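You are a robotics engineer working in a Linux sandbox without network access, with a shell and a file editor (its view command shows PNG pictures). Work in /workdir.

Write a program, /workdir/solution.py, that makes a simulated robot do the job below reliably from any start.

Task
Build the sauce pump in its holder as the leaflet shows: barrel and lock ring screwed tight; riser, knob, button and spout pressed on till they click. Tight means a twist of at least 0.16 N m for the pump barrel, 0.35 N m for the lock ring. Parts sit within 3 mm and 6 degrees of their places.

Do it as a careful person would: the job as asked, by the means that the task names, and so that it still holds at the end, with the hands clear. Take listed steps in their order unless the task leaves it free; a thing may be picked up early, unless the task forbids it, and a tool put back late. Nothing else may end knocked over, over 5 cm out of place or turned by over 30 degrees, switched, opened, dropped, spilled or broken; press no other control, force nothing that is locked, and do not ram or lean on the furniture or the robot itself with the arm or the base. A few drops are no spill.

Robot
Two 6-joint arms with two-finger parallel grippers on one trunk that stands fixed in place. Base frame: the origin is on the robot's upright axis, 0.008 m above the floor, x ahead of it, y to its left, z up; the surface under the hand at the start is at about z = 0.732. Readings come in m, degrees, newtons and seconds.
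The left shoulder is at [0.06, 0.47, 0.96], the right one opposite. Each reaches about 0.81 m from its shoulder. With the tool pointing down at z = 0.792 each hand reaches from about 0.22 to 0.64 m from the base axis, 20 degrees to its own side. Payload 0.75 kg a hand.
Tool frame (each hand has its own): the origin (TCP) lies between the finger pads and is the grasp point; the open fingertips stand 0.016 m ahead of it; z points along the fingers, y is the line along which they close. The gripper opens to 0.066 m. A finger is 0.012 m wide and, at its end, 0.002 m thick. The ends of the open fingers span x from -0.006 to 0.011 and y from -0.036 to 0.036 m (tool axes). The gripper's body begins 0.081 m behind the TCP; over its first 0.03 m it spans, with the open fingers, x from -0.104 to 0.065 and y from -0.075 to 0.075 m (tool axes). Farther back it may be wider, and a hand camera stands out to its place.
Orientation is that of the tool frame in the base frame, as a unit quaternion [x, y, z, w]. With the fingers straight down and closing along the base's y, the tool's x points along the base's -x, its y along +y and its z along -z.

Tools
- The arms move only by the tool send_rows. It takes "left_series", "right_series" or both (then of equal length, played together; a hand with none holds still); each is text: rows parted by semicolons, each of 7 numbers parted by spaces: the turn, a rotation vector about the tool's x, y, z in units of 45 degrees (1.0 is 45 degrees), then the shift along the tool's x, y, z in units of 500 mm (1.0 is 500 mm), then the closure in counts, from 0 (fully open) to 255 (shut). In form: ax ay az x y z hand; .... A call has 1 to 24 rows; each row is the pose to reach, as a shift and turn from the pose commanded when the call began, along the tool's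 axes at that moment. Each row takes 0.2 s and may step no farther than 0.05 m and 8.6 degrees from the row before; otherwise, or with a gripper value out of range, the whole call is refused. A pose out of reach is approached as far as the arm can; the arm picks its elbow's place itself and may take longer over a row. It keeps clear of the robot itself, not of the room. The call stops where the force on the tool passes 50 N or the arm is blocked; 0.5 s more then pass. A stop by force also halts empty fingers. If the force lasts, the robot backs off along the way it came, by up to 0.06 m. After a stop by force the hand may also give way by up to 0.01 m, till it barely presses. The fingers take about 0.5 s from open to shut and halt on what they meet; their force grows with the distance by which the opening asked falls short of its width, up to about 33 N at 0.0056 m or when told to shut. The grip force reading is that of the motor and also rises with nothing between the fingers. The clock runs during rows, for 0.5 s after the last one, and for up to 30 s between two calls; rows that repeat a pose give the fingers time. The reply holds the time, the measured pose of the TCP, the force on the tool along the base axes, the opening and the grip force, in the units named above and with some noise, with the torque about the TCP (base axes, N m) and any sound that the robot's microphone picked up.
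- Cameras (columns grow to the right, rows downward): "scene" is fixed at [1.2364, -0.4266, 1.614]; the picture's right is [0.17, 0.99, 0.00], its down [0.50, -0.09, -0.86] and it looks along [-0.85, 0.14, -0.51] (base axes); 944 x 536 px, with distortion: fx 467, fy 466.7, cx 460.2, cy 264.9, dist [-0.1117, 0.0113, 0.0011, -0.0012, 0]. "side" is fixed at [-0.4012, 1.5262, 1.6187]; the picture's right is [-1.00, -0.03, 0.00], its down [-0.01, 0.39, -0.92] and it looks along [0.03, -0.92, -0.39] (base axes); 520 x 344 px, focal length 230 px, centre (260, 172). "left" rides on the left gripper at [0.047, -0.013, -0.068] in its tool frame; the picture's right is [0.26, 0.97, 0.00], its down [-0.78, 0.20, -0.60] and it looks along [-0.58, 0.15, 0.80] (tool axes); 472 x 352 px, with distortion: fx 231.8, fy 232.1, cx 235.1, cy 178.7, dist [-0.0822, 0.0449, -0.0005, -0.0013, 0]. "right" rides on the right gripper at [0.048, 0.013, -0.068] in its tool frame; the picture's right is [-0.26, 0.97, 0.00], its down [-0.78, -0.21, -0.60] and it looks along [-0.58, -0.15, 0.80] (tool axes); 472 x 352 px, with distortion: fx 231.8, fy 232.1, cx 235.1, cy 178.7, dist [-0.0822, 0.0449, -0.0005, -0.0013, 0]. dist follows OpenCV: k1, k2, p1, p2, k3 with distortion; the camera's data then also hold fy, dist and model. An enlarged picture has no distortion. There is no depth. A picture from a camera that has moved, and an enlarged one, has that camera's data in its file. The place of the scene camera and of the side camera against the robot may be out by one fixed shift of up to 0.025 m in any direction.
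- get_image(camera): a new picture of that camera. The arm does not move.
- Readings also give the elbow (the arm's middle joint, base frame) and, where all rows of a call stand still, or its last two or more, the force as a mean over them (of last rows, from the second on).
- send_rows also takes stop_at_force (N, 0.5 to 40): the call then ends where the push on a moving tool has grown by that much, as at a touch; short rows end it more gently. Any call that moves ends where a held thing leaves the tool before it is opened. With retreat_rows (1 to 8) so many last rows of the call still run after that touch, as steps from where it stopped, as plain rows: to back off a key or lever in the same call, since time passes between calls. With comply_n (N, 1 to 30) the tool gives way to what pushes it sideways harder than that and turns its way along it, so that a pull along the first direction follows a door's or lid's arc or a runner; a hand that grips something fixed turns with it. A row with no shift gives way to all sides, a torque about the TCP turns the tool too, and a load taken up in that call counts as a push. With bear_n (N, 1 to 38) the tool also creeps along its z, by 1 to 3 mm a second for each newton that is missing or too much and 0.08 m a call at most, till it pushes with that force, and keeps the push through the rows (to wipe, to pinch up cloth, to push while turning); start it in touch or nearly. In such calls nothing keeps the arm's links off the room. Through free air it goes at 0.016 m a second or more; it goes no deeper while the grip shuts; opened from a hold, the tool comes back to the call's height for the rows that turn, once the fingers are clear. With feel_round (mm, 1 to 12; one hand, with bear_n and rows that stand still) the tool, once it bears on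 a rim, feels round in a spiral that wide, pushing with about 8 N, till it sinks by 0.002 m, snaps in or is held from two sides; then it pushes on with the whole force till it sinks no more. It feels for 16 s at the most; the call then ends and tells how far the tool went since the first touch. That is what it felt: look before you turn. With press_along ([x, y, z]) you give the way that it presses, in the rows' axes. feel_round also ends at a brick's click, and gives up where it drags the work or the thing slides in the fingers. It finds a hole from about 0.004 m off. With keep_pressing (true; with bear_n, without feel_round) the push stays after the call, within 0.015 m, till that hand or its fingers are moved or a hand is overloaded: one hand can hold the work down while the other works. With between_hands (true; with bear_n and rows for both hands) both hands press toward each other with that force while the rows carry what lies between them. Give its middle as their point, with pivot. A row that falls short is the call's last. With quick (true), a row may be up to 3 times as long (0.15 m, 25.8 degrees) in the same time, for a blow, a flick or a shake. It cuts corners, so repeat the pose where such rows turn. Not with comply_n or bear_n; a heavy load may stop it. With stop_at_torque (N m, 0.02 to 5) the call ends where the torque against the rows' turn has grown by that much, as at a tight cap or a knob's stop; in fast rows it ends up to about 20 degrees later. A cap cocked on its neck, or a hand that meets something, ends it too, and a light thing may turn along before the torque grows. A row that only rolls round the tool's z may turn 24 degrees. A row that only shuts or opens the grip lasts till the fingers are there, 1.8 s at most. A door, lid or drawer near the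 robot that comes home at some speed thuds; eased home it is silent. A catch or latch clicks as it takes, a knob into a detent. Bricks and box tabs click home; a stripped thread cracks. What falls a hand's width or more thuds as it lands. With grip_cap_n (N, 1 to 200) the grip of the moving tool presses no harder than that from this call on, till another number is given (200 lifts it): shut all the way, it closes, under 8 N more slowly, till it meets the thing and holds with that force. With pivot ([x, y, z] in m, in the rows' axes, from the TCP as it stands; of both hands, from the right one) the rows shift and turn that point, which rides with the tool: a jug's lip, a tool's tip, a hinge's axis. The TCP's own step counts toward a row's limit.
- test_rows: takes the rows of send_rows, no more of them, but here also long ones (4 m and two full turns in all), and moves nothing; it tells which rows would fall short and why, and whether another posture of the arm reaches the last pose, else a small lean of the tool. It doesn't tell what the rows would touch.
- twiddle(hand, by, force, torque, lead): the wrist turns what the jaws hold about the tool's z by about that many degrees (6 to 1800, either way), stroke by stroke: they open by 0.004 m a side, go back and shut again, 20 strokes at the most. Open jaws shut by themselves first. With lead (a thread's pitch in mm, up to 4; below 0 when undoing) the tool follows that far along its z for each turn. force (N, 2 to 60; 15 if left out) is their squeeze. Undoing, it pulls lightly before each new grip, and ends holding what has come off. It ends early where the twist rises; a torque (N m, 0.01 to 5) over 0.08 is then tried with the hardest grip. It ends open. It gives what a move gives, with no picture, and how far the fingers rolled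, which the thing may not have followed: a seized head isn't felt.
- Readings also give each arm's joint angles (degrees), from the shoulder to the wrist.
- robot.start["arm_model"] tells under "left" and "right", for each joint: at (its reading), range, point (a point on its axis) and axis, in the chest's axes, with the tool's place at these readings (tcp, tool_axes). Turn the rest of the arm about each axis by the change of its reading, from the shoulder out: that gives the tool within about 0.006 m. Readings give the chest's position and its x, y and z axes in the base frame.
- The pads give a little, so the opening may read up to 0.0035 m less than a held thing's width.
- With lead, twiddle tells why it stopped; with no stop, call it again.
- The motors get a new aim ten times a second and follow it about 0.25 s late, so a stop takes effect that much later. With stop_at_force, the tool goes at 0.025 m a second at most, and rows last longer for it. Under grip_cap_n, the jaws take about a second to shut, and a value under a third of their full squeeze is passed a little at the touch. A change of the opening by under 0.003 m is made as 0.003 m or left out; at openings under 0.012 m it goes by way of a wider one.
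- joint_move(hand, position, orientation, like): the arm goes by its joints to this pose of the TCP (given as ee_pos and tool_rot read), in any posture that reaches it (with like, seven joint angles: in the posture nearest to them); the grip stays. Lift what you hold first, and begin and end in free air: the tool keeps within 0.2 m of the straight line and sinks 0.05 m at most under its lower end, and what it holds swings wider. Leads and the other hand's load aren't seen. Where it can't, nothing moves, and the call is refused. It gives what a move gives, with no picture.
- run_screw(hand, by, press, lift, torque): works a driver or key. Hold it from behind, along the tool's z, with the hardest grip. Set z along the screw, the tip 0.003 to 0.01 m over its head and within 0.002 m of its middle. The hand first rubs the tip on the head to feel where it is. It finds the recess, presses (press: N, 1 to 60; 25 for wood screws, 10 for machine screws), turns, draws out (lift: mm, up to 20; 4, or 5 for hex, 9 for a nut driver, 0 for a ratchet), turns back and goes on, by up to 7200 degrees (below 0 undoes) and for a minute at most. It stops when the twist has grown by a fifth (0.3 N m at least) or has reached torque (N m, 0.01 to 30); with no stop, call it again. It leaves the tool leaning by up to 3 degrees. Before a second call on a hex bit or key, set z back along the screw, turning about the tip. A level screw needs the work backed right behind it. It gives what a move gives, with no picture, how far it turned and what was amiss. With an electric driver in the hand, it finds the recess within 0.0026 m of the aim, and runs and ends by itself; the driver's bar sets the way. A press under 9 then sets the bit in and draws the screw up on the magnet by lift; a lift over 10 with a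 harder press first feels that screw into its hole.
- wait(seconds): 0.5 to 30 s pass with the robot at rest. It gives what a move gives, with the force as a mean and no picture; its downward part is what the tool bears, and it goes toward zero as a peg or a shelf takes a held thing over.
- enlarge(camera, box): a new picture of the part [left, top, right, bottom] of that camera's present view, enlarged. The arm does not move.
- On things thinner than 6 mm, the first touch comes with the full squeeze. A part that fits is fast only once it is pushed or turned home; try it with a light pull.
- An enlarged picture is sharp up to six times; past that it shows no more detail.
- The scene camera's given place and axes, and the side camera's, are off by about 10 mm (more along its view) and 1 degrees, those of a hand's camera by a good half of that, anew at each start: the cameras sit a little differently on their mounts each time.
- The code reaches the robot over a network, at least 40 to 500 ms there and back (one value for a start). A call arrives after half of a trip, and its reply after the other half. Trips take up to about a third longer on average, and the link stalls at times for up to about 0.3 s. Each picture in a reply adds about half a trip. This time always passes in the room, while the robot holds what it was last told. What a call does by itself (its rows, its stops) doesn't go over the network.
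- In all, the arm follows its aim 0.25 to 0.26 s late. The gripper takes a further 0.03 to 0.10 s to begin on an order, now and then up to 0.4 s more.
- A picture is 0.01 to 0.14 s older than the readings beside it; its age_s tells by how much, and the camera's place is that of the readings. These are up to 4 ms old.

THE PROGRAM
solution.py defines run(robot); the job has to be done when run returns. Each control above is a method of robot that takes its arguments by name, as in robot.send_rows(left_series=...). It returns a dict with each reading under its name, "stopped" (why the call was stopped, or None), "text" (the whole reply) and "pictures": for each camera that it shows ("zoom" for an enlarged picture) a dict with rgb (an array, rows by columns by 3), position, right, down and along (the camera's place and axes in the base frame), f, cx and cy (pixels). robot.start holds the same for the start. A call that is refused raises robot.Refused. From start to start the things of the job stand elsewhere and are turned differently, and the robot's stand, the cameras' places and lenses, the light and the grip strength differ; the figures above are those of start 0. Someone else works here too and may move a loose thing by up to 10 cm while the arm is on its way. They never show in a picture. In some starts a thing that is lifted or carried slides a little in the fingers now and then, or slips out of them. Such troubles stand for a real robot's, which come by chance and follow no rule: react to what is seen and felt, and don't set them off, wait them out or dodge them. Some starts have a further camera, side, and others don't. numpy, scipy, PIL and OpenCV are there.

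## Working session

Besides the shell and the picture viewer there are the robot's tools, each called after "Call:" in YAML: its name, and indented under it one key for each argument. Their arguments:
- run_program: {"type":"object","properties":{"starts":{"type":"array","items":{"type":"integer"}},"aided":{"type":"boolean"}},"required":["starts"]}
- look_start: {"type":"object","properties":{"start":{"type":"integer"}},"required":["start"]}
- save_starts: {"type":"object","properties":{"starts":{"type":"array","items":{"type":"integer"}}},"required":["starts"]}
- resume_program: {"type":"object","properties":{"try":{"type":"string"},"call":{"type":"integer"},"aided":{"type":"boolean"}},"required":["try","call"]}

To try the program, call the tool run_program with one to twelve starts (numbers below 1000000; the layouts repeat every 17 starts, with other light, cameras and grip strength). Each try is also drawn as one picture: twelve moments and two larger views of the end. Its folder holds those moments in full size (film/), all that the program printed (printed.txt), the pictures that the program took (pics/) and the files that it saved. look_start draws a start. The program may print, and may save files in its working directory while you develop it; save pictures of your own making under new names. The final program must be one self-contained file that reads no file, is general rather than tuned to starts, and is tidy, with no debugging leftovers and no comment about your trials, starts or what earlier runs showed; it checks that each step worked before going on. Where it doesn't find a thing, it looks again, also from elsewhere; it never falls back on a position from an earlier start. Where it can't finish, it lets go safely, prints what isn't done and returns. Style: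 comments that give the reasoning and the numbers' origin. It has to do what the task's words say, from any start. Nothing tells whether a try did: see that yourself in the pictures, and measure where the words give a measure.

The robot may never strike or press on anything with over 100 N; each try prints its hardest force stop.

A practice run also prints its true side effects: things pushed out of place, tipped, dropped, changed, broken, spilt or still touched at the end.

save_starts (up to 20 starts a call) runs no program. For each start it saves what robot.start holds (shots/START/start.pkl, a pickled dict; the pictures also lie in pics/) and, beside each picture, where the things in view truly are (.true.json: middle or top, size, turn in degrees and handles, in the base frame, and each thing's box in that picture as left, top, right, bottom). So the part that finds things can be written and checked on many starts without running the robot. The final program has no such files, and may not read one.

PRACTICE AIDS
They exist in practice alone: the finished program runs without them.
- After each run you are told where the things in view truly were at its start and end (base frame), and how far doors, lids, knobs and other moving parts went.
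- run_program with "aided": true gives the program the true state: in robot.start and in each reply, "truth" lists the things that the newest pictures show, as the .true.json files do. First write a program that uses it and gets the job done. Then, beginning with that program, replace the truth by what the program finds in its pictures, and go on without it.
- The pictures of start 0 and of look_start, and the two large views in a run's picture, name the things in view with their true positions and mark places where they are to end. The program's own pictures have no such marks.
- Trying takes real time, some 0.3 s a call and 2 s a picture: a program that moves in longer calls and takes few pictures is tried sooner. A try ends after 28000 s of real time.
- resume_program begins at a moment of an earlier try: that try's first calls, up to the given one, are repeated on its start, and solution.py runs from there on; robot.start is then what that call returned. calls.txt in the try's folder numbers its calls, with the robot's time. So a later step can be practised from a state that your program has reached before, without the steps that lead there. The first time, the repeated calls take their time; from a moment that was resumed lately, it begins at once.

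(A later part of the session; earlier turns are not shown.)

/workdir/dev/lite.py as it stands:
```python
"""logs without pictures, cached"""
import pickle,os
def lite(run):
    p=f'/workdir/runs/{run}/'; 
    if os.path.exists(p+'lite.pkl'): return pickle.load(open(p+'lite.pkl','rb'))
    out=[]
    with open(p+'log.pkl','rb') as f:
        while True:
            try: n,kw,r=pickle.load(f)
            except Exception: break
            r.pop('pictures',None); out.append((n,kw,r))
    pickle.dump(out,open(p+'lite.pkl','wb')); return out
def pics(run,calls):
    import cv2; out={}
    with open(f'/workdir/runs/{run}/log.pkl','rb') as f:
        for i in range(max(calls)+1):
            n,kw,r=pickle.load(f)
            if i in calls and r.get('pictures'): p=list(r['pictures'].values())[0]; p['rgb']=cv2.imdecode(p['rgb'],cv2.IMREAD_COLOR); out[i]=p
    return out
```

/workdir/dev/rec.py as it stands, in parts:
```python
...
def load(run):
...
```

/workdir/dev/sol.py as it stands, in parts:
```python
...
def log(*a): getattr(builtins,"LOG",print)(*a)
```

Call:
run_program:
  starts: [140,145,147,148,149,150,151,152,153,157]
  aided: true

```text
start 140: the program ran to its end; ended at 3249 s after 1534 calls; force stops 0; side effects: none; picture: runs/062_start140/film.png
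truly, at the start (base frame, m): valve block middle [0.329, -0.041, 0.75], turned 70.0 degrees; valve ball middle [0.3, -0.283, 0.741], turned 42.0 degrees; return spring middle [0.417, 0.382, 0.755], turned 138.0 degrees; piston middle [0.451, 0.147, 0.786], turned 158.0 degrees; rod guide middle [0.322, 0.085, 0.745], turned -134.0 degrees; pump lid middle [0.418, -0.209, 0.74], turned -93.0 degrees; portion ring middle [0.296, -0.212, 0.737], turned 44.0 degrees; portion ring middle [0.502, -0.382, 0.737], turned -108.0 degrees; pump barrel middle [0.596, -0.077, 0.758], turned -1.0 degrees; riser pipe middle [0.444, -0.054, 0.752], turned -142.0 degrees; lock ring middle [0.316, 0.223, 0.744], turned -34.0 degrees; pump knob middle [0.323, -0.397, 0.744], turned -94.0 degrees; colour button middle [0.682, -0.289, 0.74], turned 57.0 degrees; spout middle [0.608, 0.112, 0.743], turned -73.0 degrees; drying board middle [0.575, -0.255, 0.744], turned -87.0 degrees
truly, at the end (base frame, m): valve block middle [0.485, 0.004, 0.755], turned -88.0 degrees; return spring middle [0.483, 0.032, 0.782], turned 16.0 degrees; piston middle [0.485, 0.033, 0.858], turned 62.0 degrees; rod guide middle [0.485, 0.033, 0.863], turned -41.0 degrees; pump lid middle [0.485, 0.009, 0.852], turned -89.0 degrees; pump barrel middle [0.485, 0.032, 0.81], turned -96.0 degrees; riser pipe middle [0.486, -0.034, 0.814], turned -80.0 degrees; lock ring middle [0.485, 0.032, 0.859], turned -173.0 degrees; pump knob middle [0.485, 0.033, 0.911], turned 11.0 degrees; colour button middle [0.485, 0.033, 0.925], turned 60.0 degrees; spout middle [0.488, -0.055, 0.869], turned -85.0 degrees; ham rose middle [0.432, -0.643, 0.745], turned -104.0 degrees; ham rose middle [0.497, -0.638, 0.745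], turned 111.0 degrees; ham dish middle [0.497, -0.64, 0.74], turned -87.0 degrees
riser pipe: the fingers missed it
The pump barrel was turned until the fingers slipped, but the full twist was not felt.
riser pipe: it has shifted in the fingers
pump lid: it has shifted in the fingers
pump lid: it does not show at its place
spout: it is no longer there

start 145: the program ran to its end; ended at 2313 s after 963 calls; force stops 0; side effects: none; picture: runs/062_start145/film.png
truly, at the start (base frame, m): valve block middle [0.328, -0.08, 0.748], turned -172.0 degrees; valve ball middle [0.577, -0.362, 0.747], turned 154.0 degrees; valve ball middle [0.574, -0.154, 0.739], turned 12.0 degrees; return spring middle [0.357, 0.1, 0.754], turned -36.0 degrees; piston middle [0.288, 0.053, 0.784], turned -24.0 degrees; rod guide middle [0.297, 0.182, 0.743], turned 175.0 degrees; pump lid middle [0.353, -0.29, 0.738], turned -145.0 degrees; portion ring middle [0.533, -0.207, 0.736], turned -99.0 degrees; portion ring middle [0.3, -0.473, 0.736], turned -168.0 degrees; pump barrel middle [0.475, 0.289, 0.756], turned -96.0 degrees; riser pipe middle [0.463, -0.079, 0.754], turned 168.0 degrees; lock ring middle [0.555, 0.155, 0.742], turned 112.0 degrees; pump knob middle [0.634, -0.393, 0.743], turned -158.0 degrees; colour button middle [0.669, -0.296, 0.739], turned 88.0 degrees; spout middle [0.424, -0.482, 0.741], turned -136.0 degrees; drying board middle [0.543, -0.388, 0.742], turned -87.0 degrees
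truly, at the end (base frame, m): valve block middle [0.46, -0.079, 0.753], turned -91.0 degrees; return spring middle [0.46, -0.051, 0.781], turned -112.0 degrees; piston middle [0.461, -0.051, 0.856], turned -96.0 degrees; rod guide middle [0.461, -0.051, 0.861], turned -69.0 degrees; pump lid middle [0.461, -0.072, 0.85], turned -92.0 degrees; portion ring middle [0.461, -0.051, 0.878], turned 177.0 degrees; portion ring middle [0.461, -0.051, 0.887], turned 94.0 degrees; pump barrel middle [0.46, -0.051, 0.809], turned 168.0 degrees; riser pipe middle [0.459, -0.117, 0.813], turned -18.0 degrees; lock ring middle [0.46, -0.051, 0.857], turned 56.0 degrees; pump knob middle [0.461, -0.051, 0.91], turned -123.0 degrees; colour button middle [0.461, -0.051, 0.924], turned 112.0 degrees; spout middle [0.459, -0.138, 0.867], turned -91.0 degrees; ham rose middle [0.375, -0.723, 0.743], turned -107.0 degrees; ham rose middle [0.44, -0.721, 0.743], turned 108.0 degrees; ham dish middle [0.44, -0.724, 0.738], turned -90.0 degrees
pump barrel: it has shifted in the fingers
pump barrel: it has shifted in the fingers
pump barrel: the arm met something
pump barrel: the arm met something
pump barrel: the arm met something
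pump barrel: the arm met something
pump lid: it has shifted in the fingers
spout: it is no longer there

start 147: the program ran to its end; ended at 2335 s after 945 calls; force stops 0; side effects: none; picture: runs/062_start147/film.png
truly, at the start (base frame, m): valve block middle [0.352, -0.082, 0.749], turned -169.0 degrees; valve ball middle [0.331, -0.46, 0.74], turned 150.0 degrees; return spring middle [0.491, 0.13, 0.755], turned 71.0 degrees; piston middle [0.587, 0.004, 0.785], turned -140.0 degrees; rod guide middle [0.411, 0.163, 0.744], turned 19.0 degrees; pump lid middle [0.394, -0.317, 0.739], turned -139.0 degrees; portion ring middle [0.44, -0.607, 0.737], turned 170.0 degrees; pump barrel middle [0.451, 0.0, 0.758], turned 92.0 degrees; riser pipe middle [0.358, -0.544, 0.747], turned -6.0 degrees; lock ring middle [0.519, 0.239, 0.743], turned 43.0 degrees; pump knob middle [0.639, -0.153, 0.744], turned 115.0 degrees; colour button middle [0.518, -0.489, 0.74], turned 161.0 degrees; spout middle [0.515, -0.683, 0.742], turned -173.0 degrees; drying board middle [0.601, -0.437, 0.743], turned -87.0 degrees
truly, at the end (base frame, m): valve block middle [0.513, -0.177, 0.754], turned -89.0 degrees; pump lid middle [0.513, -0.17, 0.852], turned -89.0 degrees; pump barrel middle [0.512, -0.149, 0.81], turned 137.0 degrees; riser pipe middle [0.514, -0.215, 0.814], turned -72.0 degrees; lock ring middle [0.512, -0.149, 0.859], turned -148.0 degrees; pump knob middle [0.513, -0.149, 0.911], turned -107.0 degrees; colour button middle [0.513, -0.149, 0.925], turned 132.0 degrees; spout middle [0.515, -0.236, 0.868], turned -87.0 degrees
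spout: it is no longer there
spout: it is no longer there

start 148: the program ran to its end; ended at 2069 s after 881 calls; force stops 0; side effects: none; picture: runs/062_start148/film.png
truly, at the start (base frame, m): valve block middle [0.353, 0.161, 0.758], turned 91.0 degrees; valve ball middle [0.326, -0.406, 0.749], turned 46.0 degrees; valve ball middle [0.716, -0.363, 0.749], turned -154.0 degrees; return spring middle [0.726, 0.283, 0.763], turned 34.0 degrees; piston middle [0.498, 0.206, 0.794], turned -104.0 degrees; rod guide middle [0.62, 0.101, 0.753], turned -77.0 degrees; pump lid middle [0.404, -0.206, 0.748], turned -93.0 degrees; portion ring middle [0.267, -0.233, 0.745], turned -4.0 degrees; portion ring middle [0.449, -0.461, 0.745], turned -132.0 degrees; pump barrel middle [0.455, 0.103, 0.766], turned -162.0 degrees; riser pipe middle [0.645, -0.065, 0.755], turned -53.0 degrees; lock ring middle [0.344, -0.069, 0.752], turned -98.0 degrees; pump knob middle [0.349, -0.35, 0.752], turned -29.0 degrees; colour button middle [0.544, -0.143, 0.748], turned 54.0 degrees; spout middle [0.265, -0.488, 0.75], turned -157.0 degrees; drying board middle [0.549, -0.291, 0.752], turned -95.0 degrees
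truly, at the end (base frame, m): valve block middle [0.499, -0.02, 0.763], turned -95.0 degrees; return spring middle [0.502, 0.007, 0.79], turned 12.0 degrees; piston middle [0.501, 0.009, 0.866], turned -50.0 degrees; rod guide middle [0.502, 0.009, 0.871], turned -46.0 degrees; pump lid middle [0.498, -0.014, 0.86], turned -94.0 degrees; portion ring middle [0.502, 0.009, 0.887], turned 49.0 degrees; pump barrel middle [0.501, 0.008, 0.818], turned 175.0 degrees; riser pipe middle [0.495, -0.058, 0.822], turned -6.0 degrees; lock ring middle [0.501, 0.008, 0.867], turned -152.0 degrees; pump knob middle [0.501, 0.009, 0.919], turned 68.0 degrees; colour button middle [0.501, 0.009, 0.933], turned 43.0 degrees; spout middle [0.493, -0.079, 0.877], turned -96.0 degrees; ham rose middle [0.35, -0.653, 0.753], turned -112.0 degrees; ham rose middle [0.415, -0.657, 0.753], turned 103.0 degrees; ham dish middle [0.415, -0.66, 0.748], turned -95.0 degrees; ham rose middle [0.48, -0.663, 0.753], turned -86.0 degrees
spout: it is no longer there

start 149: the program ran to its end; ended at 2254 s after 954 calls; force stops 0; side effects: none; picture: runs/062_start149/film.png
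truly, at the start (base frame, m): valve block middle [0.452, 0.2, 0.751], turned -169.0 degrees; valve ball middle [0.425, -0.382, 0.742], turned 129.0 degrees; valve ball middle [0.578, -0.154, 0.742], turned -141.0 degrees; return spring middle [0.594, 0.105, 0.757], turned 54.0 degrees; piston middle [0.411, 0.401, 0.787], turned -79.0 degrees; rod guide middle [0.4, 0.307, 0.746], turned 29.0 degrees; pump lid middle [0.398, -0.226, 0.741], turned -102.0 degrees; portion ring middle [0.366, -0.429, 0.739], turned -78.0 degrees; pump barrel middle [0.65, 0.275, 0.759], turned 9.0 degrees; riser pipe middle [0.427, -0.045, 0.752], turned 179.0 degrees; lock ring middle [0.628, -0.047, 0.745], turned 125.0 degrees; pump knob middle [0.274, -0.348, 0.746], turned 116.0 degrees; colour button middle [0.372, -0.505, 0.742], turned 109.0 degrees; spout middle [0.58, -0.263, 0.752], turned -76.0 degrees; drying board middle [0.559, -0.297, 0.745], turned -84.0 degrees
truly, at the end (base frame, m): valve block middle [0.494, -0.022, 0.756], turned -96.0 degrees; return spring middle [0.497, 0.005, 0.784], turned 4.0 degrees; piston middle [0.497, 0.006, 0.859], turned 142.0 degrees; rod guide middle [0.497, 0.006, 0.864], turned -65.0 degrees; pump lid middle [0.495, -0.016, 0.853], turned -97.0 degrees; pump barrel middle [0.497, 0.005, 0.812], turned 103.0 degrees; riser pipe middle [0.489, -0.06, 0.816], turned 148.0 degrees; lock ring middle [0.497, 0.005, 0.86], turned 108.0 degrees; spout middle [0.487, -0.081, 0.87], turned -96.0 degrees; ham rose middle [0.353, -0.657, 0.746], turned -112.0 degrees; ham rose middle [0.418, -0.66, 0.746], turned 103.0 degrees; ham dish middle [0.417, -0.663, 0.741], turned -95.0 degrees; ham rose middle [0.483, -0.665, 0.746],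 turned -85.0 degrees; artichoke quarter middle [0.343, -0.785, 0.744], turned -103.0 degrees
riser pipe: it slipped out of the fingers
return spring: it is no longer there

start 150: the program ran to its end; ended at 2079 s after 938 calls; force stops 0; side effects: none; picture: runs/062_start150/film.png
truly, at the start (base frame, m): valve block middle [0.399, 0.376, 0.759], turned -12.0 degrees; valve ball middle [0.54, -0.052, 0.758], turned 4.0 degrees; return spring middle [0.547, 0.256, 0.764], turned 8.0 degrees; piston middle [0.446, 0.253, 0.795], turned -152.0 degrees; rod guide middle [0.608, 0.144, 0.754], turned 41.0 degrees; pump lid middle [0.384, -0.12, 0.749], turned 103.0 degrees; portion ring middle [0.357, -0.342, 0.746], turned -86.0 degrees; portion ring middle [0.398, -0.251, 0.746], turned -156.0 degrees; pump barrel middle [0.351, 0.125, 0.767], turned 12.0 degrees; riser pipe middle [0.596, -0.056, 0.762], turned -119.0 degrees; lock ring middle [0.425, 0.482, 0.753], turned 146.0 degrees; pump knob middle [0.324, -0.29, 0.753], turned -83.0 degrees; colour button middle [0.414, -0.299, 0.75], turned -72.0 degrees; spout middle [0.452, 0.042, 0.762], turned 14.0 degrees; drying board middle [0.566, -0.152, 0.753], turned -91.0 degrees
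truly, at the end (base frame, m): valve block middle [0.48, 0.107, 0.764], turned -90.0 degrees; piston middle [0.48, 0.135, 0.867], turned -15.0 degrees; pump lid middle [0.479, 0.113, 0.861], turned -89.0 degrees; portion ring middle [0.48, 0.135, 0.898], turned -36.0 degrees; pump barrel middle [0.48, 0.135, 0.82], turned -148.0 degrees; riser pipe middle [0.48, 0.069, 0.824], turned -179.0 degrees; lock ring middle [0.48, 0.135, 0.868], turned -79.0 degrees; pump knob middle [0.48, 0.135, 0.921], turned 168.0 degrees; colour button middle [0.48, 0.135, 0.935], turned -124.0 degrees; spout middle [0.48, 0.048, 0.878], turned -90.0 degrees; ham rose middle [0.398, -0.537, 0.754], turned -106.0 degrees; ham rose middle [0.463, -0.535, 0.754], turned 109.0 degrees; artichoke quarter middle [0.399, -0.666, 0.752], turned -98.0 degrees; ham dish middle [0.463, -0.538, 0.749], turned -89.0 degrees; artichoke quarter middle [0.464, -0.667, 0.752], turned 78.0 degrees; ham rose middle [0.528, -0.534, 0.754], turned -80.0 degrees

start 151: the program ran to its end; ended at 2468 s after 1001 calls; force stops 0; side effects: none; picture: runs/062_start151/film.png
truly, at the start (base frame, m): valve block middle [0.444, 0.127, 0.758], turned -175.0 degrees; valve ball middle [0.651, -0.158, 0.749], turned -8.0 degrees; return spring middle [0.645, 0.198, 0.764], turned 157.0 degrees; piston middle [0.487, 0.265, 0.794], turned 12.0 degrees; rod guide middle [0.548, 0.155, 0.753], turned -95.0 degrees; pump lid middle [0.399, -0.253, 0.748], turned -82.0 degrees; portion ring middle [0.475, -0.402, 0.746], turned 26.0 degrees; portion ring middle [0.324, -0.535, 0.746], turned -85.0 degrees; pump barrel middle [0.333, -0.045, 0.766], turned -61.0 degrees; riser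 pipe middle [0.358, -0.454, 0.756], turned 18.0 degrees; lock ring middle [0.621, 0.068, 0.752], turned -95.0 degrees; pump knob middle [0.57, -0.163, 0.753], turned -141.0 degrees; colour button middle [0.389, -0.372, 0.749], turned 69.0 degrees; spout middle [0.645, -0.305, 0.754], turned -107.0 degrees; drying board middle [0.594, -0.325, 0.752], turned -78.0 degrees
truly, at the end (base frame, m): valve block middle [0.494, -0.047, 0.763], turned -94.0 degrees; valve ball middle [0.492, -0.085, 0.766], turned -23.0 degrees; return spring middle [0.494, -0.019, 0.791], turned 79.0 degrees; piston middle [0.495, -0.02, 0.866], turned 122.0 degrees; pump lid middle [0.495, -0.041, 0.86], turned -94.0 degrees; pump barrel middle [0.496, -0.019, 0.819], turned -53.0 degrees; riser pipe middle [0.491, -0.085, 0.823], turned -63.0 degrees; lock ring middle [0.496, -0.019, 0.867], turned -117.0 degrees; pump knob middle [0.495, -0.02, 0.92], turned -165.0 degrees; colour button middle [0.495, -0.02, 0.934], turned -161.0 degrees; spout middle [0.49, -0.106, 0.877], turned -93.0 degrees; ham rose middle [0.379, -0.687, 0.753], turned -109.0 degrees; ham rose middle [0.444, -0.687, 0.753], turned 106.0 degrees; ham dish middle [0.443, -0.69, 0.748], turned -92.0 degrees
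pump barrel: it does not go in
pump barrel: it has shifted in the fingers
pump barrel: it has shifted in the fingers
piston: it does not show at its place

start 152: the program ran to its end; ended at 2023 s after 933 calls; force stops 0; side effects: none; picture: runs/062_start152/film.png
truly, at the start (base frame, m): valve block middle [0.369, 0.217, 0.757], turned -174.0 degrees; valve ball middle [0.452, -0.423, 0.748], turned -112.0 degrees; valve ball middle [0.479, -0.073, 0.748], turned 67.0 degrees; return spring middle [0.401, 0.304, 0.762], turned -105.0 degrees; piston middle [0.598, -0.061, 0.793], turned -12.0 degrees; rod guide middle [0.582, 0.133, 0.752], turned -50.0 degrees; pump lid middle [0.349, -0.178, 0.747], turned 148.0 degrees; portion ring middle [0.318, -0.372, 0.744], turned 98.0 degrees; portion ring middle [0.442, -0.344, 0.744], turned 167.0 degrees; pump barrel middle [0.325, 0.06, 0.765], turned 21.0 degrees; riser pipe middle [0.592, -0.397, 0.754], turned 24.0 degrees; lock ring middle [0.323, 0.322, 0.751], turned 17.0 degrees; pump knob middle [0.466, -0.493, 0.751], turned -155.0 degrees; colour button middle [0.666, -0.127, 0.747], turned 91.0 degrees; spout middle [0.719, -0.256, 0.749], turned -126.0 degrees; drying board middle [0.558, -0.216, 0.751], turned -90.0 degrees
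truly, at the end (base frame, m): valve block middle [0.484, 0.048, 0.762], turned -92.0 degrees; return spring middle [0.485, 0.075, 0.789], turned -17.0 degrees; piston middle [0.485, 0.076, 0.865], turned -39.0 degrees; rod guide middle [0.485, 0.076, 0.87], turned 27.0 degrees; pump lid middle [0.484, 0.054, 0.859], turned -91.0 degrees; pump barrel middle [0.484, 0.076, 0.817], turned 73.0 degrees; riser pipe middle [0.482, 0.01, 0.821], turned 179.0 degrees; lock ring middle [0.484, 0.076, 0.866], turned 122.0 degrees; pump knob middle [0.485, 0.076, 0.918], turned 161.0 degrees; colour button middle [0.485, 0.076, 0.932], turned 93.0 degrees; spout middle [0.482, -0.012, 0.876], turned -91.0 degrees; ham rose middle [0.393, -0.595, 0.752], turned -107.0 degrees; ham rose middle [0.458, -0.594, 0.752], turned 108.0 degrees; ham dish middle [0.458, -0.596, 0.747], turned -90.0 degrees; artichoke quarter middle [0.393, -0.724, 0.75], turned -99.0 degrees; ham rose middle [0.523, -0.593, 0.752], turned -81.0 degrees
portion ring: it is no longer there

start 153: the program ran to its end; ended at 1930 s after 805 calls; force stops 0; side effects: none; picture: runs/062_start153/film.png
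truly, at the start (base frame, m): valve block middle [0.311, 0.306, 0.749], turned 107.0 degrees; valve ball middle [0.617, -0.13, 0.74], turned 30.0 degrees; valve ball middle [0.635, -0.217, 0.74], turned -135.0 degrees; return spring middle [0.582, 0.163, 0.754], turned 159.0 degrees; piston middle [0.398, -0.056, 0.785], turned -65.0 degrees; rod guide middle [0.35, 0.151, 0.744], turned 177.0 degrees; pump lid middle [0.369, -0.186, 0.739], turned -90.0 degrees; portion ring middle [0.447, -0.294, 0.736], turned -92.0 degrees; pump barrel middle [0.309, 0.049, 0.757], turned -131.0 degrees; riser pipe middle [0.595, -0.039, 0.747], turned 12.0 degrees; lock ring middle [0.484, 0.354, 0.743], turned -135.0 degrees; pump knob middle [0.324, -0.052, 0.743], turned -128.0 degrees; colour button middle [0.645, -0.374, 0.739], turned 115.0 degrees; spout middle [0.619, -0.291, 0.746], turned -27.0 degrees; drying board middle [0.553, -0.225, 0.743], turned -86.0 degrees
truly, at the end (base frame, m): valve block middle [0.472, 0.029, 0.754], turned -89.0 degrees; return spring middle [0.472, 0.056, 0.781], turned 77.0 degrees; piston middle [0.472, 0.057, 0.857], turned -53.0 degrees; rod guide middle [0.472, 0.056, 0.862], turned 156.0 degrees; pump lid middle [0.473, 0.035, 0.851], turned -89.0 degrees; portion ring middle [0.472, 0.057, 0.878], turned 76.0 degrees; pump barrel middle [0.472, 0.057, 0.809], turned 75.0 degrees; riser pipe middle [0.473, -0.009, 0.813], turned -74.0 degrees; lock ring middle [0.472, 0.057, 0.858], turned -128.0 degrees; pump knob middle [0.472, 0.057, 0.91], turned -101.0 degrees; colour button middle [0.472, 0.057, 0.924], turned 106.0 degrees; spout middle [0.474, -0.03, 0.868], turned -88.0 degrees; ham rose middle [0.41, -0.617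, 0.744], turned -105.0 degrees; ham rose middle [0.474, -0.613, 0.744], turned 110.0 degrees; ham dish middle [0.475, -0.616, 0.739], turned -88.0 degrees; artichoke quarter middle [0.415, -0.746, 0.742], turned -96.0 degrees

start 157: the program ran to its end; ended at 2204 s after 981 calls; force stops 0; side effects: none; picture: runs/062_start157/film.png
truly, at the start (base frame, m): valve block middle [0.329, -0.041, 0.75], turned 70.0 degrees; valve ball middle [0.454, -0.425, 0.741], turned -127.0 degrees; return spring middle [0.417, 0.382, 0.755], turned 138.0 degrees; piston middle [0.451, 0.147, 0.786], turned 158.0 degrees; rod guide middle [0.322, 0.085, 0.745], turned -134.0 degrees; pump lid middle [0.418, -0.209, 0.74], turned -93.0 degrees; portion ring middle [0.296, -0.212, 0.737], turned 44.0 degrees; portion ring middle [0.502, -0.382, 0.737], turned -108.0 degrees; pump barrel middle [0.596, -0.077, 0.758], turned -1.0 degrees; riser pipe middle [0.45, -0.051, 0.752], turned 11.0 degrees; lock ring middle [0.316, 0.223, 0.744], turned -34.0 degrees; pump knob middle [0.323, -0.397, 0.744], turned -94.0 degrees; colour button middle [0.682, -0.289, 0.74], turned 57.0 degrees; spout middle [0.61, 0.114, 0.743], turned -72.0 degrees; drying board middle [0.575, -0.255, 0.744], turned -87.0 degrees
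truly, at the end (base frame, m): valve block middle [0.485, 0.005, 0.755], turned -88.0 degrees; return spring middle [0.484, 0.033, 0.782], turned 1.0 degrees; piston middle [0.485, 0.033, 0.858], turned 121.0 degrees; pump lid middle [0.486, 0.011, 0.852], turned -88.0 degrees; portion ring middle [0.484, 0.033, 0.888], turned -125.0 degrees; pump barrel middle [0.484, 0.033, 0.81], turned -102.0 degrees; lock ring middle [0.484, 0.033, 0.859], turned -144.0 degrees; pump knob middle [0.485, 0.033, 0.911], turned 17.0 degrees; colour button middle [0.485, 0.033, 0.925], turned 127.0 degrees; spout middle [0.487, -0.054, 0.869], turned -88.0 degrees; ham rose middle [0.432, -0.643, 0.745], turned -104.0 degrees; ham rose middle [0.497, -0.638, 0.745], turned 111.0 degrees; ham dish middle [0.497, -0.64, 0.74], turned -87.0 degrees
riser pipe: it has shifted in the fingers
return spring: it slipped out of the fingers
spout: it is no longer there
spout: it is no longer there
```

```bash
cd /workdir; python3 dev/judge.py 062; grep -H "FAULTS\|STAG" runs/062*/log.txt; awk '/STEP 3/,/STEP 4/' runs/062_start140/log.txt | grep -A200 " stroke" | cut -c1-1500 | head -40
```

```text
062_start140 snaps 4 []
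062_start145 snaps 4 []
062_start147 snaps 4 []
062_start148 snaps 4 []
062_start149 snaps 4 []
062_start150 snaps 4 []
062_start151 snaps 4 []
062_start152 snaps 4 []
062_start153 snaps 4 []
062_start157 snaps 4 []
runs/062_start140/log.txt:[0] FAULTS ['tubeup']
runs/062_start140/log.txt:[1427] STAGING failed the hands find no way to bring the spout there
runs/062_start145/log.txt:[0] FAULTS ['tubeup']
runs/062_start145/log.txt:[897] STAGED tube up [([0.38, -0.304, 0.741], -88.0, 90, [0.722, 0.76])]
runs/062_start147/log.txt:[0] FAULTS ['tubeup']
runs/062_start147/log.txt:[837] STAGED tube up [([0.387, -0.264, 0.742], 82.0, 90, [0.723, 0.762])]
runs/062_start148/log.txt:[0] FAULTS ['tubeup']
runs/062_start148/log.txt:[822] STAGING failed the hands find no way to bring the spout there
runs/062_start149/log.txt:[0] FAULTS []
runs/062_start150/log.txt:[0] FAULTS []
runs/062_start151/log.txt:[0] FAULTS []
runs/062_start152/log.txt:[0] FAULTS []
runs/062_start153/log.txt:[0] FAULTS ['tubeup']
runs/062_start153/log.txt:[742] STAGING failed the hands find no way to bring the spout there
runs/062_start157/log.txt:[0] FAULTS []
[269]  stroke left 136 lean 15 [[51.0, 60.0, 33.0, -14.0, 82.0, 72.0], [41.0, 60.0, 33.0, 14.0, 82.0, -72.0]]
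[273]  mouth 0.53 [ 0.98  0.16 -1.19]
[274]   settle [-0.89  1.08 -3.47] 
[275]   settle [-1.16  0.07 -0.26] 
[278]  path 32:-0.02/3/2.5/26.0
[283]   settle [-0.15  0.79 -1.31] 
[290]  path 32:0.07/15/0.4/1.3 64:0.08/13/0.4/2.3 96:0.07/5/0.1/2.4 128:0.09/4/0.3/2.9 132:0.08/5/0.2/2.9
[295]   settle [-0.45 -0.1  -1.87] 
[298]  path 32:0.09/5/1.7/20.6
[303]   settle [-1.23  0.41 -2.59] 
[304]   settle [-0.72 -1.95  1.4 ] 
[305]   settle [-0.51  0.42 -0.6 ] 
[312]  path 32:0.09/11/0.4/1.4 64:0.05/9/0.3/2.0 96:0.05/2/0.3/2.4 128:0.05/1/0.3/2.7 132:0.08/1/0.5/2.3
[317]   settle [-0.91 -0.1  -2.51] 
[318]   settle [ 0.97  0.2  -1.69] 
[325]  path 32:0.06/11/0.4/1.6 64:0.03/11/0.3/1.8 96:0.05/1/0.3/0.8 128:0.07/0/0.2/1.6 132:0.10/0/0.2/1.6
[330]   settle [-0.09  0.48 -1.22] 
[337]  path 32:0.10/11/0.4/3.3 64:0.03/10/0.3/3.8 96:0.08/0/0.3/3.3 128:0.09/-1/0.4/3.5 132:0.05/1/0.4/3.7
[342]   settle [0.12 0.91 1.29] 
[356]  path 32:0.12/13/0.6/1.6 64:0.05/13/0.4/1.7 96:0.06/2/0.3/1.1 108:0.17/2/0.6/1.0 112:0.21/2/0.8/1.4 116:0.21/1/0.7/1.5 120:0.28/2/0.9/1.4 124:0.30/2/1.2/2.0 125:0.30/3/1.0/2.0 126:0.25/4/1.1/1.7 130:0.03/2/0.3/2.4 132:0.13/4/0.3/2.5
[361]   settle [-0.57  1.13 -0.53] 
[365]  path 4:0.11/11/0.4/3.7 8:0.15/6/0.3/10.1
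[370]   settle [-0.21 -0.67  0.78] 
[380]  path 4:-0.04/11/0.2/2.2 8:0.21/11/0.5/3.8 12:0.33/9/1.2/4.0 13:0.34/10/1.1/4.1 14:0.31/10/1.2/4.4 15:0.37/10/1.2/4.5 16:0.34/10/1.1/4.5 17:0.35/10/1.2/4.6
[385]   settle [-0.82  0.09 -2.  ] 
[386]   settle [ 1.25  0.74 -1.2 ] 
[392]  path 4:0.33/12/1.0/2.0 5:0.34/10/1.1/2.2 6:0.24/4/1.1/2.0 10:-0.02/5/1.1/11.3
[397]   settle [-0.34 -0.09 -0.09] 
[402]  path 4:0.27/5/1.1/0.5 8:0.21/10/0.6/2.1 12:0.05/5/0.6/10.0
[407]   settle [-1.09  1.03 -1.6 ] 
[408]   settle [-0.45  0.67 -1.47] 
[411]  path 4:0.04/4/0.3/4.0
[416]   settle [-0.23 -1.28 -0.46] 
[420]  path 4:0.15/11/0.5/2.4 8:0.02/5/1.1/13.8
[425]   settle [-0.85  0.94 -2.56] 
[426]   settle [ 0.38 -0.97  1.07] 
[431]  path 4:0.26/11/0.7/1.0 8:0.07/6/0.4/2.6 12:0.27/9/0.8/4.7
[436]   settle [-0.02 -0.97  2.49] 
[437]   settle [-0.43 -0.56 -0.09] 
[440]  path 4:-0.04/7/0.5/5.6
```

```bash
cd /workdir && awk '/STEP 3/,/STEP 4/' runs/062_start140/log.txt | grep -A400 " stroke" | grep -v settle | cut -c1-700 | tail -n +17 | head -70; echo; for s in 157 145 147; do awk '/STEP 3/,/STEP 4/' runs/062_start$s/log.txt | grep -A400 " stroke" | grep -v settle | cut -c1-500; done
```

```text
[440]  path 4:-0.04/7/0.5/5.6
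[449]  path 4:0.10/13/0.3/2.3 8:0.25/11/0.7/5.0
[460]  path 4:0.16/11/0.4/2.0 8:0.00/10/0.5/4.2 12:0.24/10/0.9/4.5
[468]  path 4:0.00/8/0.6/9.4
[477]  path 4:-0.14/8/0.9/8.0
[487]  path 4:0.07/11/0.4/2.1 8:0.23/9/0.7/3.9 12:0.31/8/0.8/4.8
[498]  path 4:0.14/12/0.3/2.1 8:-0.02/9/0.3/4.0 12:0.26/8/0.7/5.5
[506]  path 4:-0.01/5/0.3/5.9
[516]  path 4:0.04/10/0.2/2.0 8:0.10/10/0.4/3.8 12:0.27/11/0.8/4.8
[526]  path 4:0.13/11/0.5/2.0 8:-0.04/5/0.7/8.3
[537]  path 4:0.04/10/0.2/2.3 8:0.17/10/0.3/4.0 12:0.26/7/1.1/4.6
[547]  path 4:0.10/12/0.4/2.0 8:0.19/10/0.8/4.8
[556]  path 4:-0.27/7/1.1/9.0
[566]  path 4:-0.03/12/0.7/2.6 8:0.18/8/0.9/4.1 12:0.36/9/1.4/4.5
[575]  path 4:0.05/12/0.3/2.6 8:0.19/10/0.7/4.5
[589]  path 4:0.08/11/0.3/1.9 8:0.19/9/0.6/3.8 12:0.31/9/1.1/4.3 13:0.35/8/1.0/4.3 14:0.33/9/1.1/4.6
[600]  path 4:0.29/12/1.0/1.6 5:0.29/7/1.3/1.5 6:0.16/11/0.6/2.3 10:0.14/10/0.4/5.0
[610]  path 4:0.26/12/1.1/1.3 8:0.09/10/0.5/3.3 12:0.14/9/0.7/4.9
[620]  path 4:0.28/10/1.1/1.4 8:0.10/10/0.4/3.3 12:0.10/10/0.3/5.0
[630]  path 4:0.29/11/1.0/1.8 5:0.22/11/1.0/2.1 9:0.07/10/0.3/4.9
[641]  path 4:0.23/12/0.6/2.2 8:0.14/9/0.4/3.8 12:0.08/8/0.4/5.8
[650]  path 4:0.24/11/0.4/2.4 8:0.10/10/0.7/5.1
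[658]  path 4:-0.03/2/0.5/4.7
[668]  path 4:0.11/11/0.3/2.1 8:-0.04/4/0.5/6.7
[677]  path 4:0.09/11/0.6/2.2 8:0.09/6/0.9/10.9
[686]  path 4:0.09/9/0.3/4.0 8:0.12/6/0.4/10.3
[695]  path 4:0.15/10/0.2/3.4 8:-0.02/3/0.4/9.3
[707]  path 4:-0.04/11/0.5/2.3 8:0.13/11/0.3/3.6 12:0.34/9/1.0/4.3 13:0.30/8/1.0/4.3 14:0.34/10/1.0/4.6
[715]  path 4:-0.08/7/0.6/5.5
[723]  path 4:-0.11/6/1.0/9.9
[733]  path 4:-0.02/8/0.4/2.5 8:0.24/11/0.9/3.8 12:0.17/4/0.4/7.3
[742]  path 4:0.15/11/0.4/2.3 8:0.19/10/0.7/5.0
[751]  path 4:0.05/11/0.5/2.7 8:0.15/10/0.4/4.6
[761]  path 4:0.07/12/0.5/2.5 8:0.21/6/0.7/10.2
[772]  path 4:0.09/9/0.2/3.0 8:0.28/10/0.8/4.3 12:-0.01/-0/0.9/10.9
[780]  path 4:-0.14/8/0.9/7.8
[790]  path 4:0.07/11/0.4/3.1 8:0.27/11/0.8/3.9 12:0.33/7/0.8/11.7
[799]  path 4:-0.29/2/0.9/7.2
[802]  tight False -401.99999999999943 4 [([0.483, 0.032, 0.81], -92.0, 0, [0.76, 0.861])]
[802] checkpoint s3
[802] STEP 4 riser pipe

[270]  stroke left 136 lean 15 [[51.0, 60.0, 33.0, -14.0, 82.0, 72.0], [41.0, 60.0, 33.0, 14.0, 82.0, -72.0]]
[274]  mouth 0.5 [ 0.1  -0.48 -1.29]
[284]  path 32:0.08/16/0.6/1.5 64:0.00/14/0.2/2.1 96:0.04/6/0.2/2.4 128:0.05/10/0.3/2.8 132:0.07/7/0.5/2.8
[293]  path 32:0.05/15/0.4/4.0 64:0.01/5/1.0/9.7
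[306]  path 32:0.07/13/0.3/1.7 64:0.00/9/0.4/2.3 96:0.00/6/0.3/2.3 128:0.08/5/0.4/2.8 132:0.03/6/0.6/2.4
[318]  path 32:0.06/17/0.2/1.1 64:0.03/11/0.3/1.7 96:0.06/7/0.4/1.9 128:0.09/6/0.2/1.9 132:0.02/8/0.2/1.9
[326]  path 32:0.07/7/1.2/14.6
[338]  path 32:0.08/14/0.3/1.3 64:0.01/11/0.3/1.4 96:0.01/4/0.2/1.2 128:0.04/3/0.2/1.4 132:0.06/2/0.4/1.4
[359]  path 32:0.07/13/0.6/0.9 64:0.01/13/0.6/0.9 76:0.10/4/0.5/0.9 80:0.07/3/0.4/0.6 84:0.13/3/0.6/0.3 88:0.12/4/0.4/0.7 92:0.15/2/0.5/0.7 96:0.12/2/0.9/0.7 100:0.23/3/1.1/1.3 104:0.05/4/0.3/1.5 108:0.22/3/1.1/1.7 112:0.67/2/2.7/2.0 113:0.79/2/2.8/2.2
[362]  tight True -17.0 4 [([0.484, 0.033, 0.81], -103.0, 0, [0.76, 0.861])]
[362] checkpoint s3
[362] STEP 4 riser pipe
[310]  stroke right 288 lean 0 [[46.0, 55.0, 43.0, 0.0, 83.0, -130.0], [46.0, 55.0, 43.0, 0.0, 83.0, 154.0]]
[310]  travel lack 0.15
[315]  mouth 0.56 [ 1.07 -1.24 -0.41]
[329]  path 32:0.06/15/0.3/0.7 64:0.05/9/0.4/0.6 96:0.00/12/0.3/0.5 128:0.05/11/0.2/0.5 160:0.02/18/0.3/0.6 192:0.08/10/0.4/0.5 224:0.02/9/0.2/0.5 256:0.04/19/0.2/0.5 284:0.02/10/0.3/0.4
[346]  path 32:0.03/12/0.2/0.4 64:0.06/11/0.3/0.4 96:0.05/14/0.0/0.6 128:0.03/11/0.3/0.2 160:0.04/9/0.2/0.4 192:0.03/10/0.3/0.5 224:0.07/14/0.2/0.6 256:0.06/17/0.3/0.6 284:0.02/17/0.2/0.6
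[366]  path 32:0.03/12/0.2/0.6 64:0.02/10/0.1/0.4 96:0.02/9/0.5/0.4 128:0.12/11/0.4/0.4 132:0.14/10/0.6/0.4 136:0.20/10/0.6/0.7 140:0.18/10/0.9/0.6 144:0.18/11/1.2/0.6 148:0.22/9/0.9/0.6 152:0.20/11/1.2/0.6 156:0.97/17/3.6/1.3 157:0.94/18/3.9/1.1
[369]  tight True -5.0 12 [([0.46, -0.052, 0.809], 168.0, 0, [0.758, 0.859])]
[369] checkpoint s3
[369] STEP 4 riser pipe
[223]  stroke right 288 lean 0 [[36.0, 48.0, 56.0, 0.0, 76.0, -140.0], [36.0, 48.0, 56.0, 0.0, 76.0, 144.0]]
[226]  mouth 0.51 [ 0.9  -0.16 -0.95]
[238]  path 32:0.04/17/0.2/0.9 64:0.04/12/0.2/0.8 96:0.09/17/0.4/1.2 128:0.07/12/0.3/0.9 160:0.05/15/0.4/1.0 192:0.06/13/0.3/1.0 224:0.07/14/0.5/1.0 256:0.10/14/0.2/1.1 284:0.03/12/0.3/1.0
[255]  path 32:0.08/12/0.5/0.4 64:0.09/13/0.2/0.8 96:0.08/12/0.2/0.8 128:0.04/12/0.1/1.2 160:0.06/12/0.3/1.5 192:0.10/18/0.4/2.1 224:0.07/18/0.4/2.2 256:0.11/16/0.3/2.4 284:0.07/14/0.3/2.2
[278]  path 32:0.08/14/0.3/0.7 64:0.06/14/0.3/0.7 96:0.05/14/0.2/0.7 128:0.06/19/0.2/0.9 132:0.08/14/0.3/0.9 136:0.08/14/0.6/0.9 140:0.18/15/0.9/0.9 144:0.16/16/0.5/1.1 148:0.24/14/0.8/1.1 152:0.24/13/1.0/1.1 156:0.25/13/1.3/1.1 160:0.29/13/1.3/1.1 161:0.36/18/1.1/1.4 162:0.46/13/1.8/1.4 163:0.46/13/1.6/1.6
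[281]  tight True -11.0 12 [([0.512, -0.148, 0.81], 136.0, 0, [0.76, 0.861])]
[281] checkpoint s3
[281] STEP 4 riser pipe
```

```bash
cd /workdir && awk '/STEP 9/,/STEP 10/' runs/062_start140/log.txt | grep -A400 " stroke" | grep -v settle | cut -c1-900
```

```text
[1169]  stroke left 128 lean 15 [[51.0, 58.0, 33.0, -14.0, 84.0, 67.0], [42.0, 58.0, 33.0, 14.0, 84.0, -67.0]]
[1171]  mouth 0.51 [ 0.2  -0.08  0.88]
[1179]  path 32:0.10/17/0.2/0.8 64:0.01/16/0.2/1.5 96:0.04/9/0.1/1.2 124:0.07/9/0.3/1.6
[1191]  path 32:0.05/18/0.6/0.4 64:0.03/11/0.3/1.2 96:0.06/10/0.5/1.9 124:0.08/11/0.7/2.3
[1202]  path 32:0.07/18/0.3/1.2 64:0.03/16/0.3/1.6 96:0.04/9/0.7/1.9 124:0.09/10/0.5/2.3
[1213]  path 32:0.10/19/0.8/1.1 64:0.08/14/0.4/1.4 96:0.06/11/0.8/1.4 124:0.08/10/1.0/1.5
[1226]  path 32:0.09/18/0.6/0.9 64:0.03/16/0.7/2.1 96:0.04/10/0.5/3.1 124:0.05/9/0.7/3.6
[1238]  path 32:0.09/17/0.2/0.9 64:0.05/15/0.7/1.4 96:0.08/10/0.4/1.8 124:0.03/9/0.6/2.3
[1250]  path 32:0.08/17/0.3/1.4 64:0.03/16/0.6/1.8 96:0.07/9/0.4/2.3 124:0.07/8/0.3/2.5
[1261]  path 32:0.06/17/0.3/0.6 64:0.06/16/0.8/1.5 96:0.09/11/0.7/2.5 124:0.07/9/0.6/3.4
[1288]  path 32:0.11/17/0.2/1.1 64:0.03/11/0.4/1.7 68:0.03/10/0.3/1.6 72:0.00/7/0.3/1.6 76:0.03/8/0.6/1.9 80:0.06/7/0.5/2.0 84:0.02/7/0.4/1.9 88:0.04/8/0.4/1.9 92:0.05/8/0.3/2.1 96:0.21/7/0.9/2.1 100:0.40/7/1.5/2.6 101:0.26/15/1.0/2.9 105:0.48/6/1.9/3.4 106:0.50/7/1.7/3.3 107:0.24/7/1.1/3.7 111:0.52/5/2.3/4.0 112:0.63/7/2.6/4.1 113:0.71/6/2.6/4.2
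[1291]  tight True -25.0 12 [([0.485, 0.032, 0.859], -174.0, 0, [0.848, 0.87])]
[1291] checkpoint s9
[1291] STEP 10 portion ring
```

```bash
cd /workdir && ls runs/062_start140 | head -40; cat dev/rec.py | head -70
```

```text
calls.txt
film
film.png
lite.pkl
log.pkl
log.txt
pics
printed.txt
s0.pkl
s1.pkl
s10.pkl
s11.pkl
s12.pkl
s13.pkl
s14.pkl
s2.pkl
s3.pkl
s4.pkl
s5.pkl
s6.pkl
s7.pkl
s8.pkl
s9.pkl
solution.py
stock.pkl
"""Development only: a robot wrapper that logs every call and reply."""
import pickle, numpy as np, cv2
class Rec:
    def __init__(s, robot):
        s._r=robot; s.start=robot.start; s.Refused=robot.Refused
        s._f=open('log.pkl','wb'); s.calls=-1; s.truth=[]; s.now=0; s._put('start',{},robot.start)
    def _put(s,name,kw,r):
        r=dict(r); s.calls+=1; s.now=r.get('time_s',s.now)
        new=r.get('truth') or []
        s.latest=new or getattr(s,'latest',[])
        for x in new:
            same=[t for t in s.truth if t['name']==x['name'] and not any(t is n for n in new)]
            near=[t for t in same if np.linalg.norm(np.array(t['centre'])-x['centre'])<.006]
            drop=near if x['name'] in('valve ball','portion ring') else same
            s.truth=[t for t in s.truth if not any(t is d for d in drop)]+[x]
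        if r.get('pictures'):
            r['pictures']={c:{**p,'rgb':cv2.imencode('.png',p['rgb'])[1]} for c,p in r['pictures'].items()}
        pickle.dump((name,kw,r),s._f); s._f.flush()
    def note(s,tag,**kw):
        pickle.dump(('note',dict(tag=tag,**kw),{}),s._f); s._f.flush()
    def __getattr__(s,name):
        def f(**kw):
            r=getattr(s._r,name)(**kw); s._put(name,kw,r); return r
        return f
def load(run):
    import glob
    p=run if '/' in str(run) else glob.glob(f'/workdir/runs/{int(run):03d}_*')[0]
    out=[]
    with open(p+'/log.pkl','rb') as f:
        while True:
            try: n,kw,r=pickle.load(f)
            except Exception: break
            for c,pic in (r.get('pictures') or {}).items(): pic['rgb']=cv2.imdecode(pic['rgb'],cv2.IMREAD_COLOR)
            out.append((n,kw,r))
    return out

def _names(G):
    out={}
    def add(k,v):
        if isinstance(v,type) and v.__module__==G['Arm'].__module__ or type(v).__name__ in('Shape','Kind'): out.setdefault(k,v)
    for k,v in G.items():
        add(k,v)
        if isinstance(v,dict) and k.isupper():
            for kk,vv in v.items(): add(f'{k}/{kk}',vv)
    return out
def save_state(obj,path,G):
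    ids={id(v):k for k,v in _names(G).items()}
    class P(pickle.Pickler):
        def persistent_id(s,o): return 'robot' if isinstance(o,Rec) else ids.get(id(o))
    with open(path,'wb') as f: P(f).dump(obj)
def load_state(path,G,robot=None):
    names={**_names(G),'robot':robot}
    class U(pickle.Unpickler):
        def persistent_load(s,k): return names[k]
    return U(open(path,'rb')).load()
```

```bash
cd /workdir && cat > tmp/t2.py <<'E'
import pickle,sys,numpy as np
run=sys.argv[1]; side=sys.argv[2]
L=[]
with open(f'runs/{run}/log.pkl','rb') as f:
    while True:
        try: n,kw,r=pickle.load(f)
        except Exception: break
        if n!='note': r.pop('pictures',None); L.append((n,kw,r))
for rng in sys.argv[3:]:
  a,z=map(int,rng.split('-')); p0=np.array(L[a][2][side+'_ee_pos'])
  for k in range(a,z+1):
    n,kw,r=L[k]
    print(k,len(list(kw.values())[0].split(';')),((np.array(r[side+'_ee_pos'])-p0)*1e3).round(1),r[side+'_ft_force'],r[side+'_moment'][2],r[side+'_finger_gap'],r[side+'_grip_force'],r[side+'_joint angles'][1:4:2],r[side+'_joint angles'][5])
  print(p0)
E
python3 tmp/t2.py 062_start140 left 275-280 283-291 295-299 361-366 464-469 552-557 560-567
```

```text
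275 13 [0. 0. 0.] [-1.9, 1.5, 0.9] 0.01 0.0659 0.0 [60.5, 32.3] 81.7
276 1 [ 0.3 -0.1  0.1] [-7.6, 7.9, 1.1] -0.04 0.0533 32.6 [60.5, 32.3] 81.6
277 2 [ 0.2 -0.6 -0.6] [-6.8, 8.0, 11.2] -0.09 0.0533 32.9 [60.5, 32.5] 81.2
278 9 [ -3.5   3.2 -26.5] [4.5, -5.1, 3.1] -0.02 0.0459 32.5 [54.4, 49.0] 66.4
279 2 [ -3.7   3.4 -26.2] [-6.8, 8.1, -3.5] 0.01 0.0459 32.8 [54.3, 48.9] 66.6
280 1 [ -2.6   2.9 -23.9] [-6.8, 7.4, -0.3] -0.05 0.0659 0.0 [54.3, 48.5] 66.9
[0.4824 0.0258 0.8518]
283 14 [0. 0. 0.] [-3.3, 4.3, 0.7] 0.04 0.0659 0.1 [60.6, 32.4] 81.4
284 1 [ 0.1 -0.1  0.1] [0.1, 0.6, 3.8] 0.07 0.0514 33.1 [60.7, 32.2] 81.5
285 2 [ 0.2 -0.4 -0.1] [-3.6, 5.1, 8.5] 0.01 0.0514 33.0 [60.7, 32.2] 81.4
286 9 [ 0.1 -2.1 -2. ] [2.6, -3.8, 14.6] 0.07 0.0514 33.0 [52.3, 48.8] 66.2
287 9 [-0.8 -2.1 -4.7] [6.1, -7.8, 13.4] 0.08 0.0514 32.6 [49.6, 54.2] 60.1
288 9 [-2.  -0.8 -6.7] [-6.8, 6.2, 5.0] 0.07 0.0514 32.7 [51.6, 50.4] 64.6
289 9 [-2.5  0.  -8.5] [-8.9, 7.0, 4.4] 0.09 0.0514 32.1 [59.1, 35.9] 78.4
290 9 [-2.6  0.2 -8.7] [-9.2, 8.8, 4.8] 0.08 0.0514 32.4 [60.2, 33.6] 80.3
291 2 [-2.   0.5 -8.5] [9.5, -6.4, 2.0] -0.07 0.0514 33.1 [60.4, 33.3] 80.5
[0.4833 0.0266 0.8506]
295 14 [0. 0. 0.] [-1.3, 1.5, 1.9] 0.08 0.0659 0.0 [60.7, 32.4] 81.2
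296 1 [0.2 0.1 0. ] [-3.7, 4.5, 2.4] 0.02 0.0533 32.7 [60.7, 32.4] 81.2
297 2 [ 0.4  0.  -0.1] [-7.6, 8.5, 9.1] -0.07 0.0533 33.1 [60.6, 32.7] 81.0
298 9 [ -3.3   1.  -21.5] [8.1, -10.3, 5.1] 0.09 0.0462 32.4 [54.0, 49.2] 65.8
299 2 [ -3.7   1.  -21.5] [-3.5, 5.1, 0.2] -0.04 0.0462 32.6 [54.0, 49.2] 65.8
[0.483  0.0257 0.8493]
361 14 [0. 0. 0.] [-5.6, 6.3, 0.9] 0.08 0.0659 0.0 [60.9, 32.4] 81.4
362 1 [ 1.2 -0.5 -0.4] [-1.4, 2.2, 0.5] -0.02 0.0529 33.6 [60.9, 32.5] 81.0
363 2 [ 1.4 -0.6 -0.7] [4.8, -6.9, 12.9] 0.13 0.0533 32.7 [60.6, 33.1] 80.5
364 2 [ 1.4 -1.2 -4.1] [5.9, -9.4, 10.6] 0.11 0.0518 28.9 [59.9, 35.2] 78.5
365 2 [  1.6  -1.  -10.7] [10.7, -12.5, 6.5] 0.15 0.0485 30.8 [58.7, 38.8] 75.1
366 2 [  2.   -0.6 -10.9] [7.4, -9.1, 1.2] 0.05 0.0485 31.0 [58.7, 38.8] 75.1
[0.4829 0.0269 0.8476]
464 4 [0. 0. 0.] [-9.4, 11.6, -0.2] -0.09 0.0655 0.0 [58.8, 31.5] 83.9
465 14 [  5.8   1.3 -28.5] [1.0, -1.0, 1.0] 0.03 0.0655 0.0 [61.3, 31.9] 81.4
466 1 [  5.9   1.3 -28.5] [-3.1, 3.6, 3.9] 0.01 0.0533 32.7 [61.3, 31.9] 81.4
467 2 [  6.2   1.  -28.8] [4.9, -7.9, 12.5] 0.08 0.0533 32.9 [61.1, 32.4] 80.8
468 2 [  5.6   2.  -38. ] [9.6, -13.1, 7.6] 0.0 0.0496 31.7 [59.5, 37.2] 76.8
469 2 [  5.    1.3 -34.8] [-2.9, 3.0, -2.7] -0.02 0.0496 31.5 [59.5, 36.6] 77.4
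[0.4776 0.0243 0.8743]
552 14 [0. 0. 0.] [-8.6, 10.3, 0.3] 0.04 0.0655 0.0 [61.1, 32.6] 81.4
553 13 [ 1.5 -2.7  2.2] [-3.4, 4.6, 1.0] 0.02 0.0655 0.1 [60.9, 32.6] 80.7
554 1 [ 1.7 -2.5  2.3] [-3.0, 1.8, 1.4] 0.03 0.0529 33.2 [60.9, 32.6] 80.7
555 2 [ 1.9 -2.5  2.1] [-9.0, 10.6, 5.3] -0.01 0.0529 32.8 [60.9, 32.6] 80.6
556 2 [ 1.8 -2.5 -6.8] [4.0, -3.7, 7.0] -0.27 0.0492 29.2 [60.1, 35.8] 77.6
557 2 [ 1.7 -2.4 -6.6] [-2.5, 4.5, -1.2] 0.02 0.0488 29.1 [60.1, 35.8] 77.7
[0.4818 0.0275 0.844 ]
560 3 [0. 0. 0.] [0.1, 0.7, -3.4] -0.07 0.0659 0.1 [58.4, 31.8] 83.7
561 14 [  6.3   1.3 -28.6] [3.2, -3.5, 2.0] 0.07 0.0659 0.1 [60.4, 33.2] 80.4
562 1 [  6.6   1.5 -28.6] [-1.6, 2.1, 0.9] 0.06 0.0529 32.7 [60.4, 33.2] 80.4
563 2 [  6.6   1.6 -28.8] [-7.4, 9.6, 0.7] -0.13 0.0529 32.9 [60.9, 32.3] 81.0
564 2 [  6.4   1.3 -31.1] [7.2, -8.8, 11.7] -0.03 0.0525 31.0 [60.1, 34.4] 79.2
565 2 [  6.7   1.4 -32.9] [8.3, -10.1, 8.4] 0.18 0.0518 29.0 [58.3, 38.0] 76.1
566 2 [  6.4   1.5 -33.4] [8.5, -12.6, 9.0] 0.36 0.0514 27.7 [57.3, 40.1] 74.4
567 2 [  6.4   1.6 -33.3] [0.6, -1.9, 1.8] 0.05 0.0514 27.9 [57.3, 40.3] 74.2
[0.4771 0.0236 0.8768]
```

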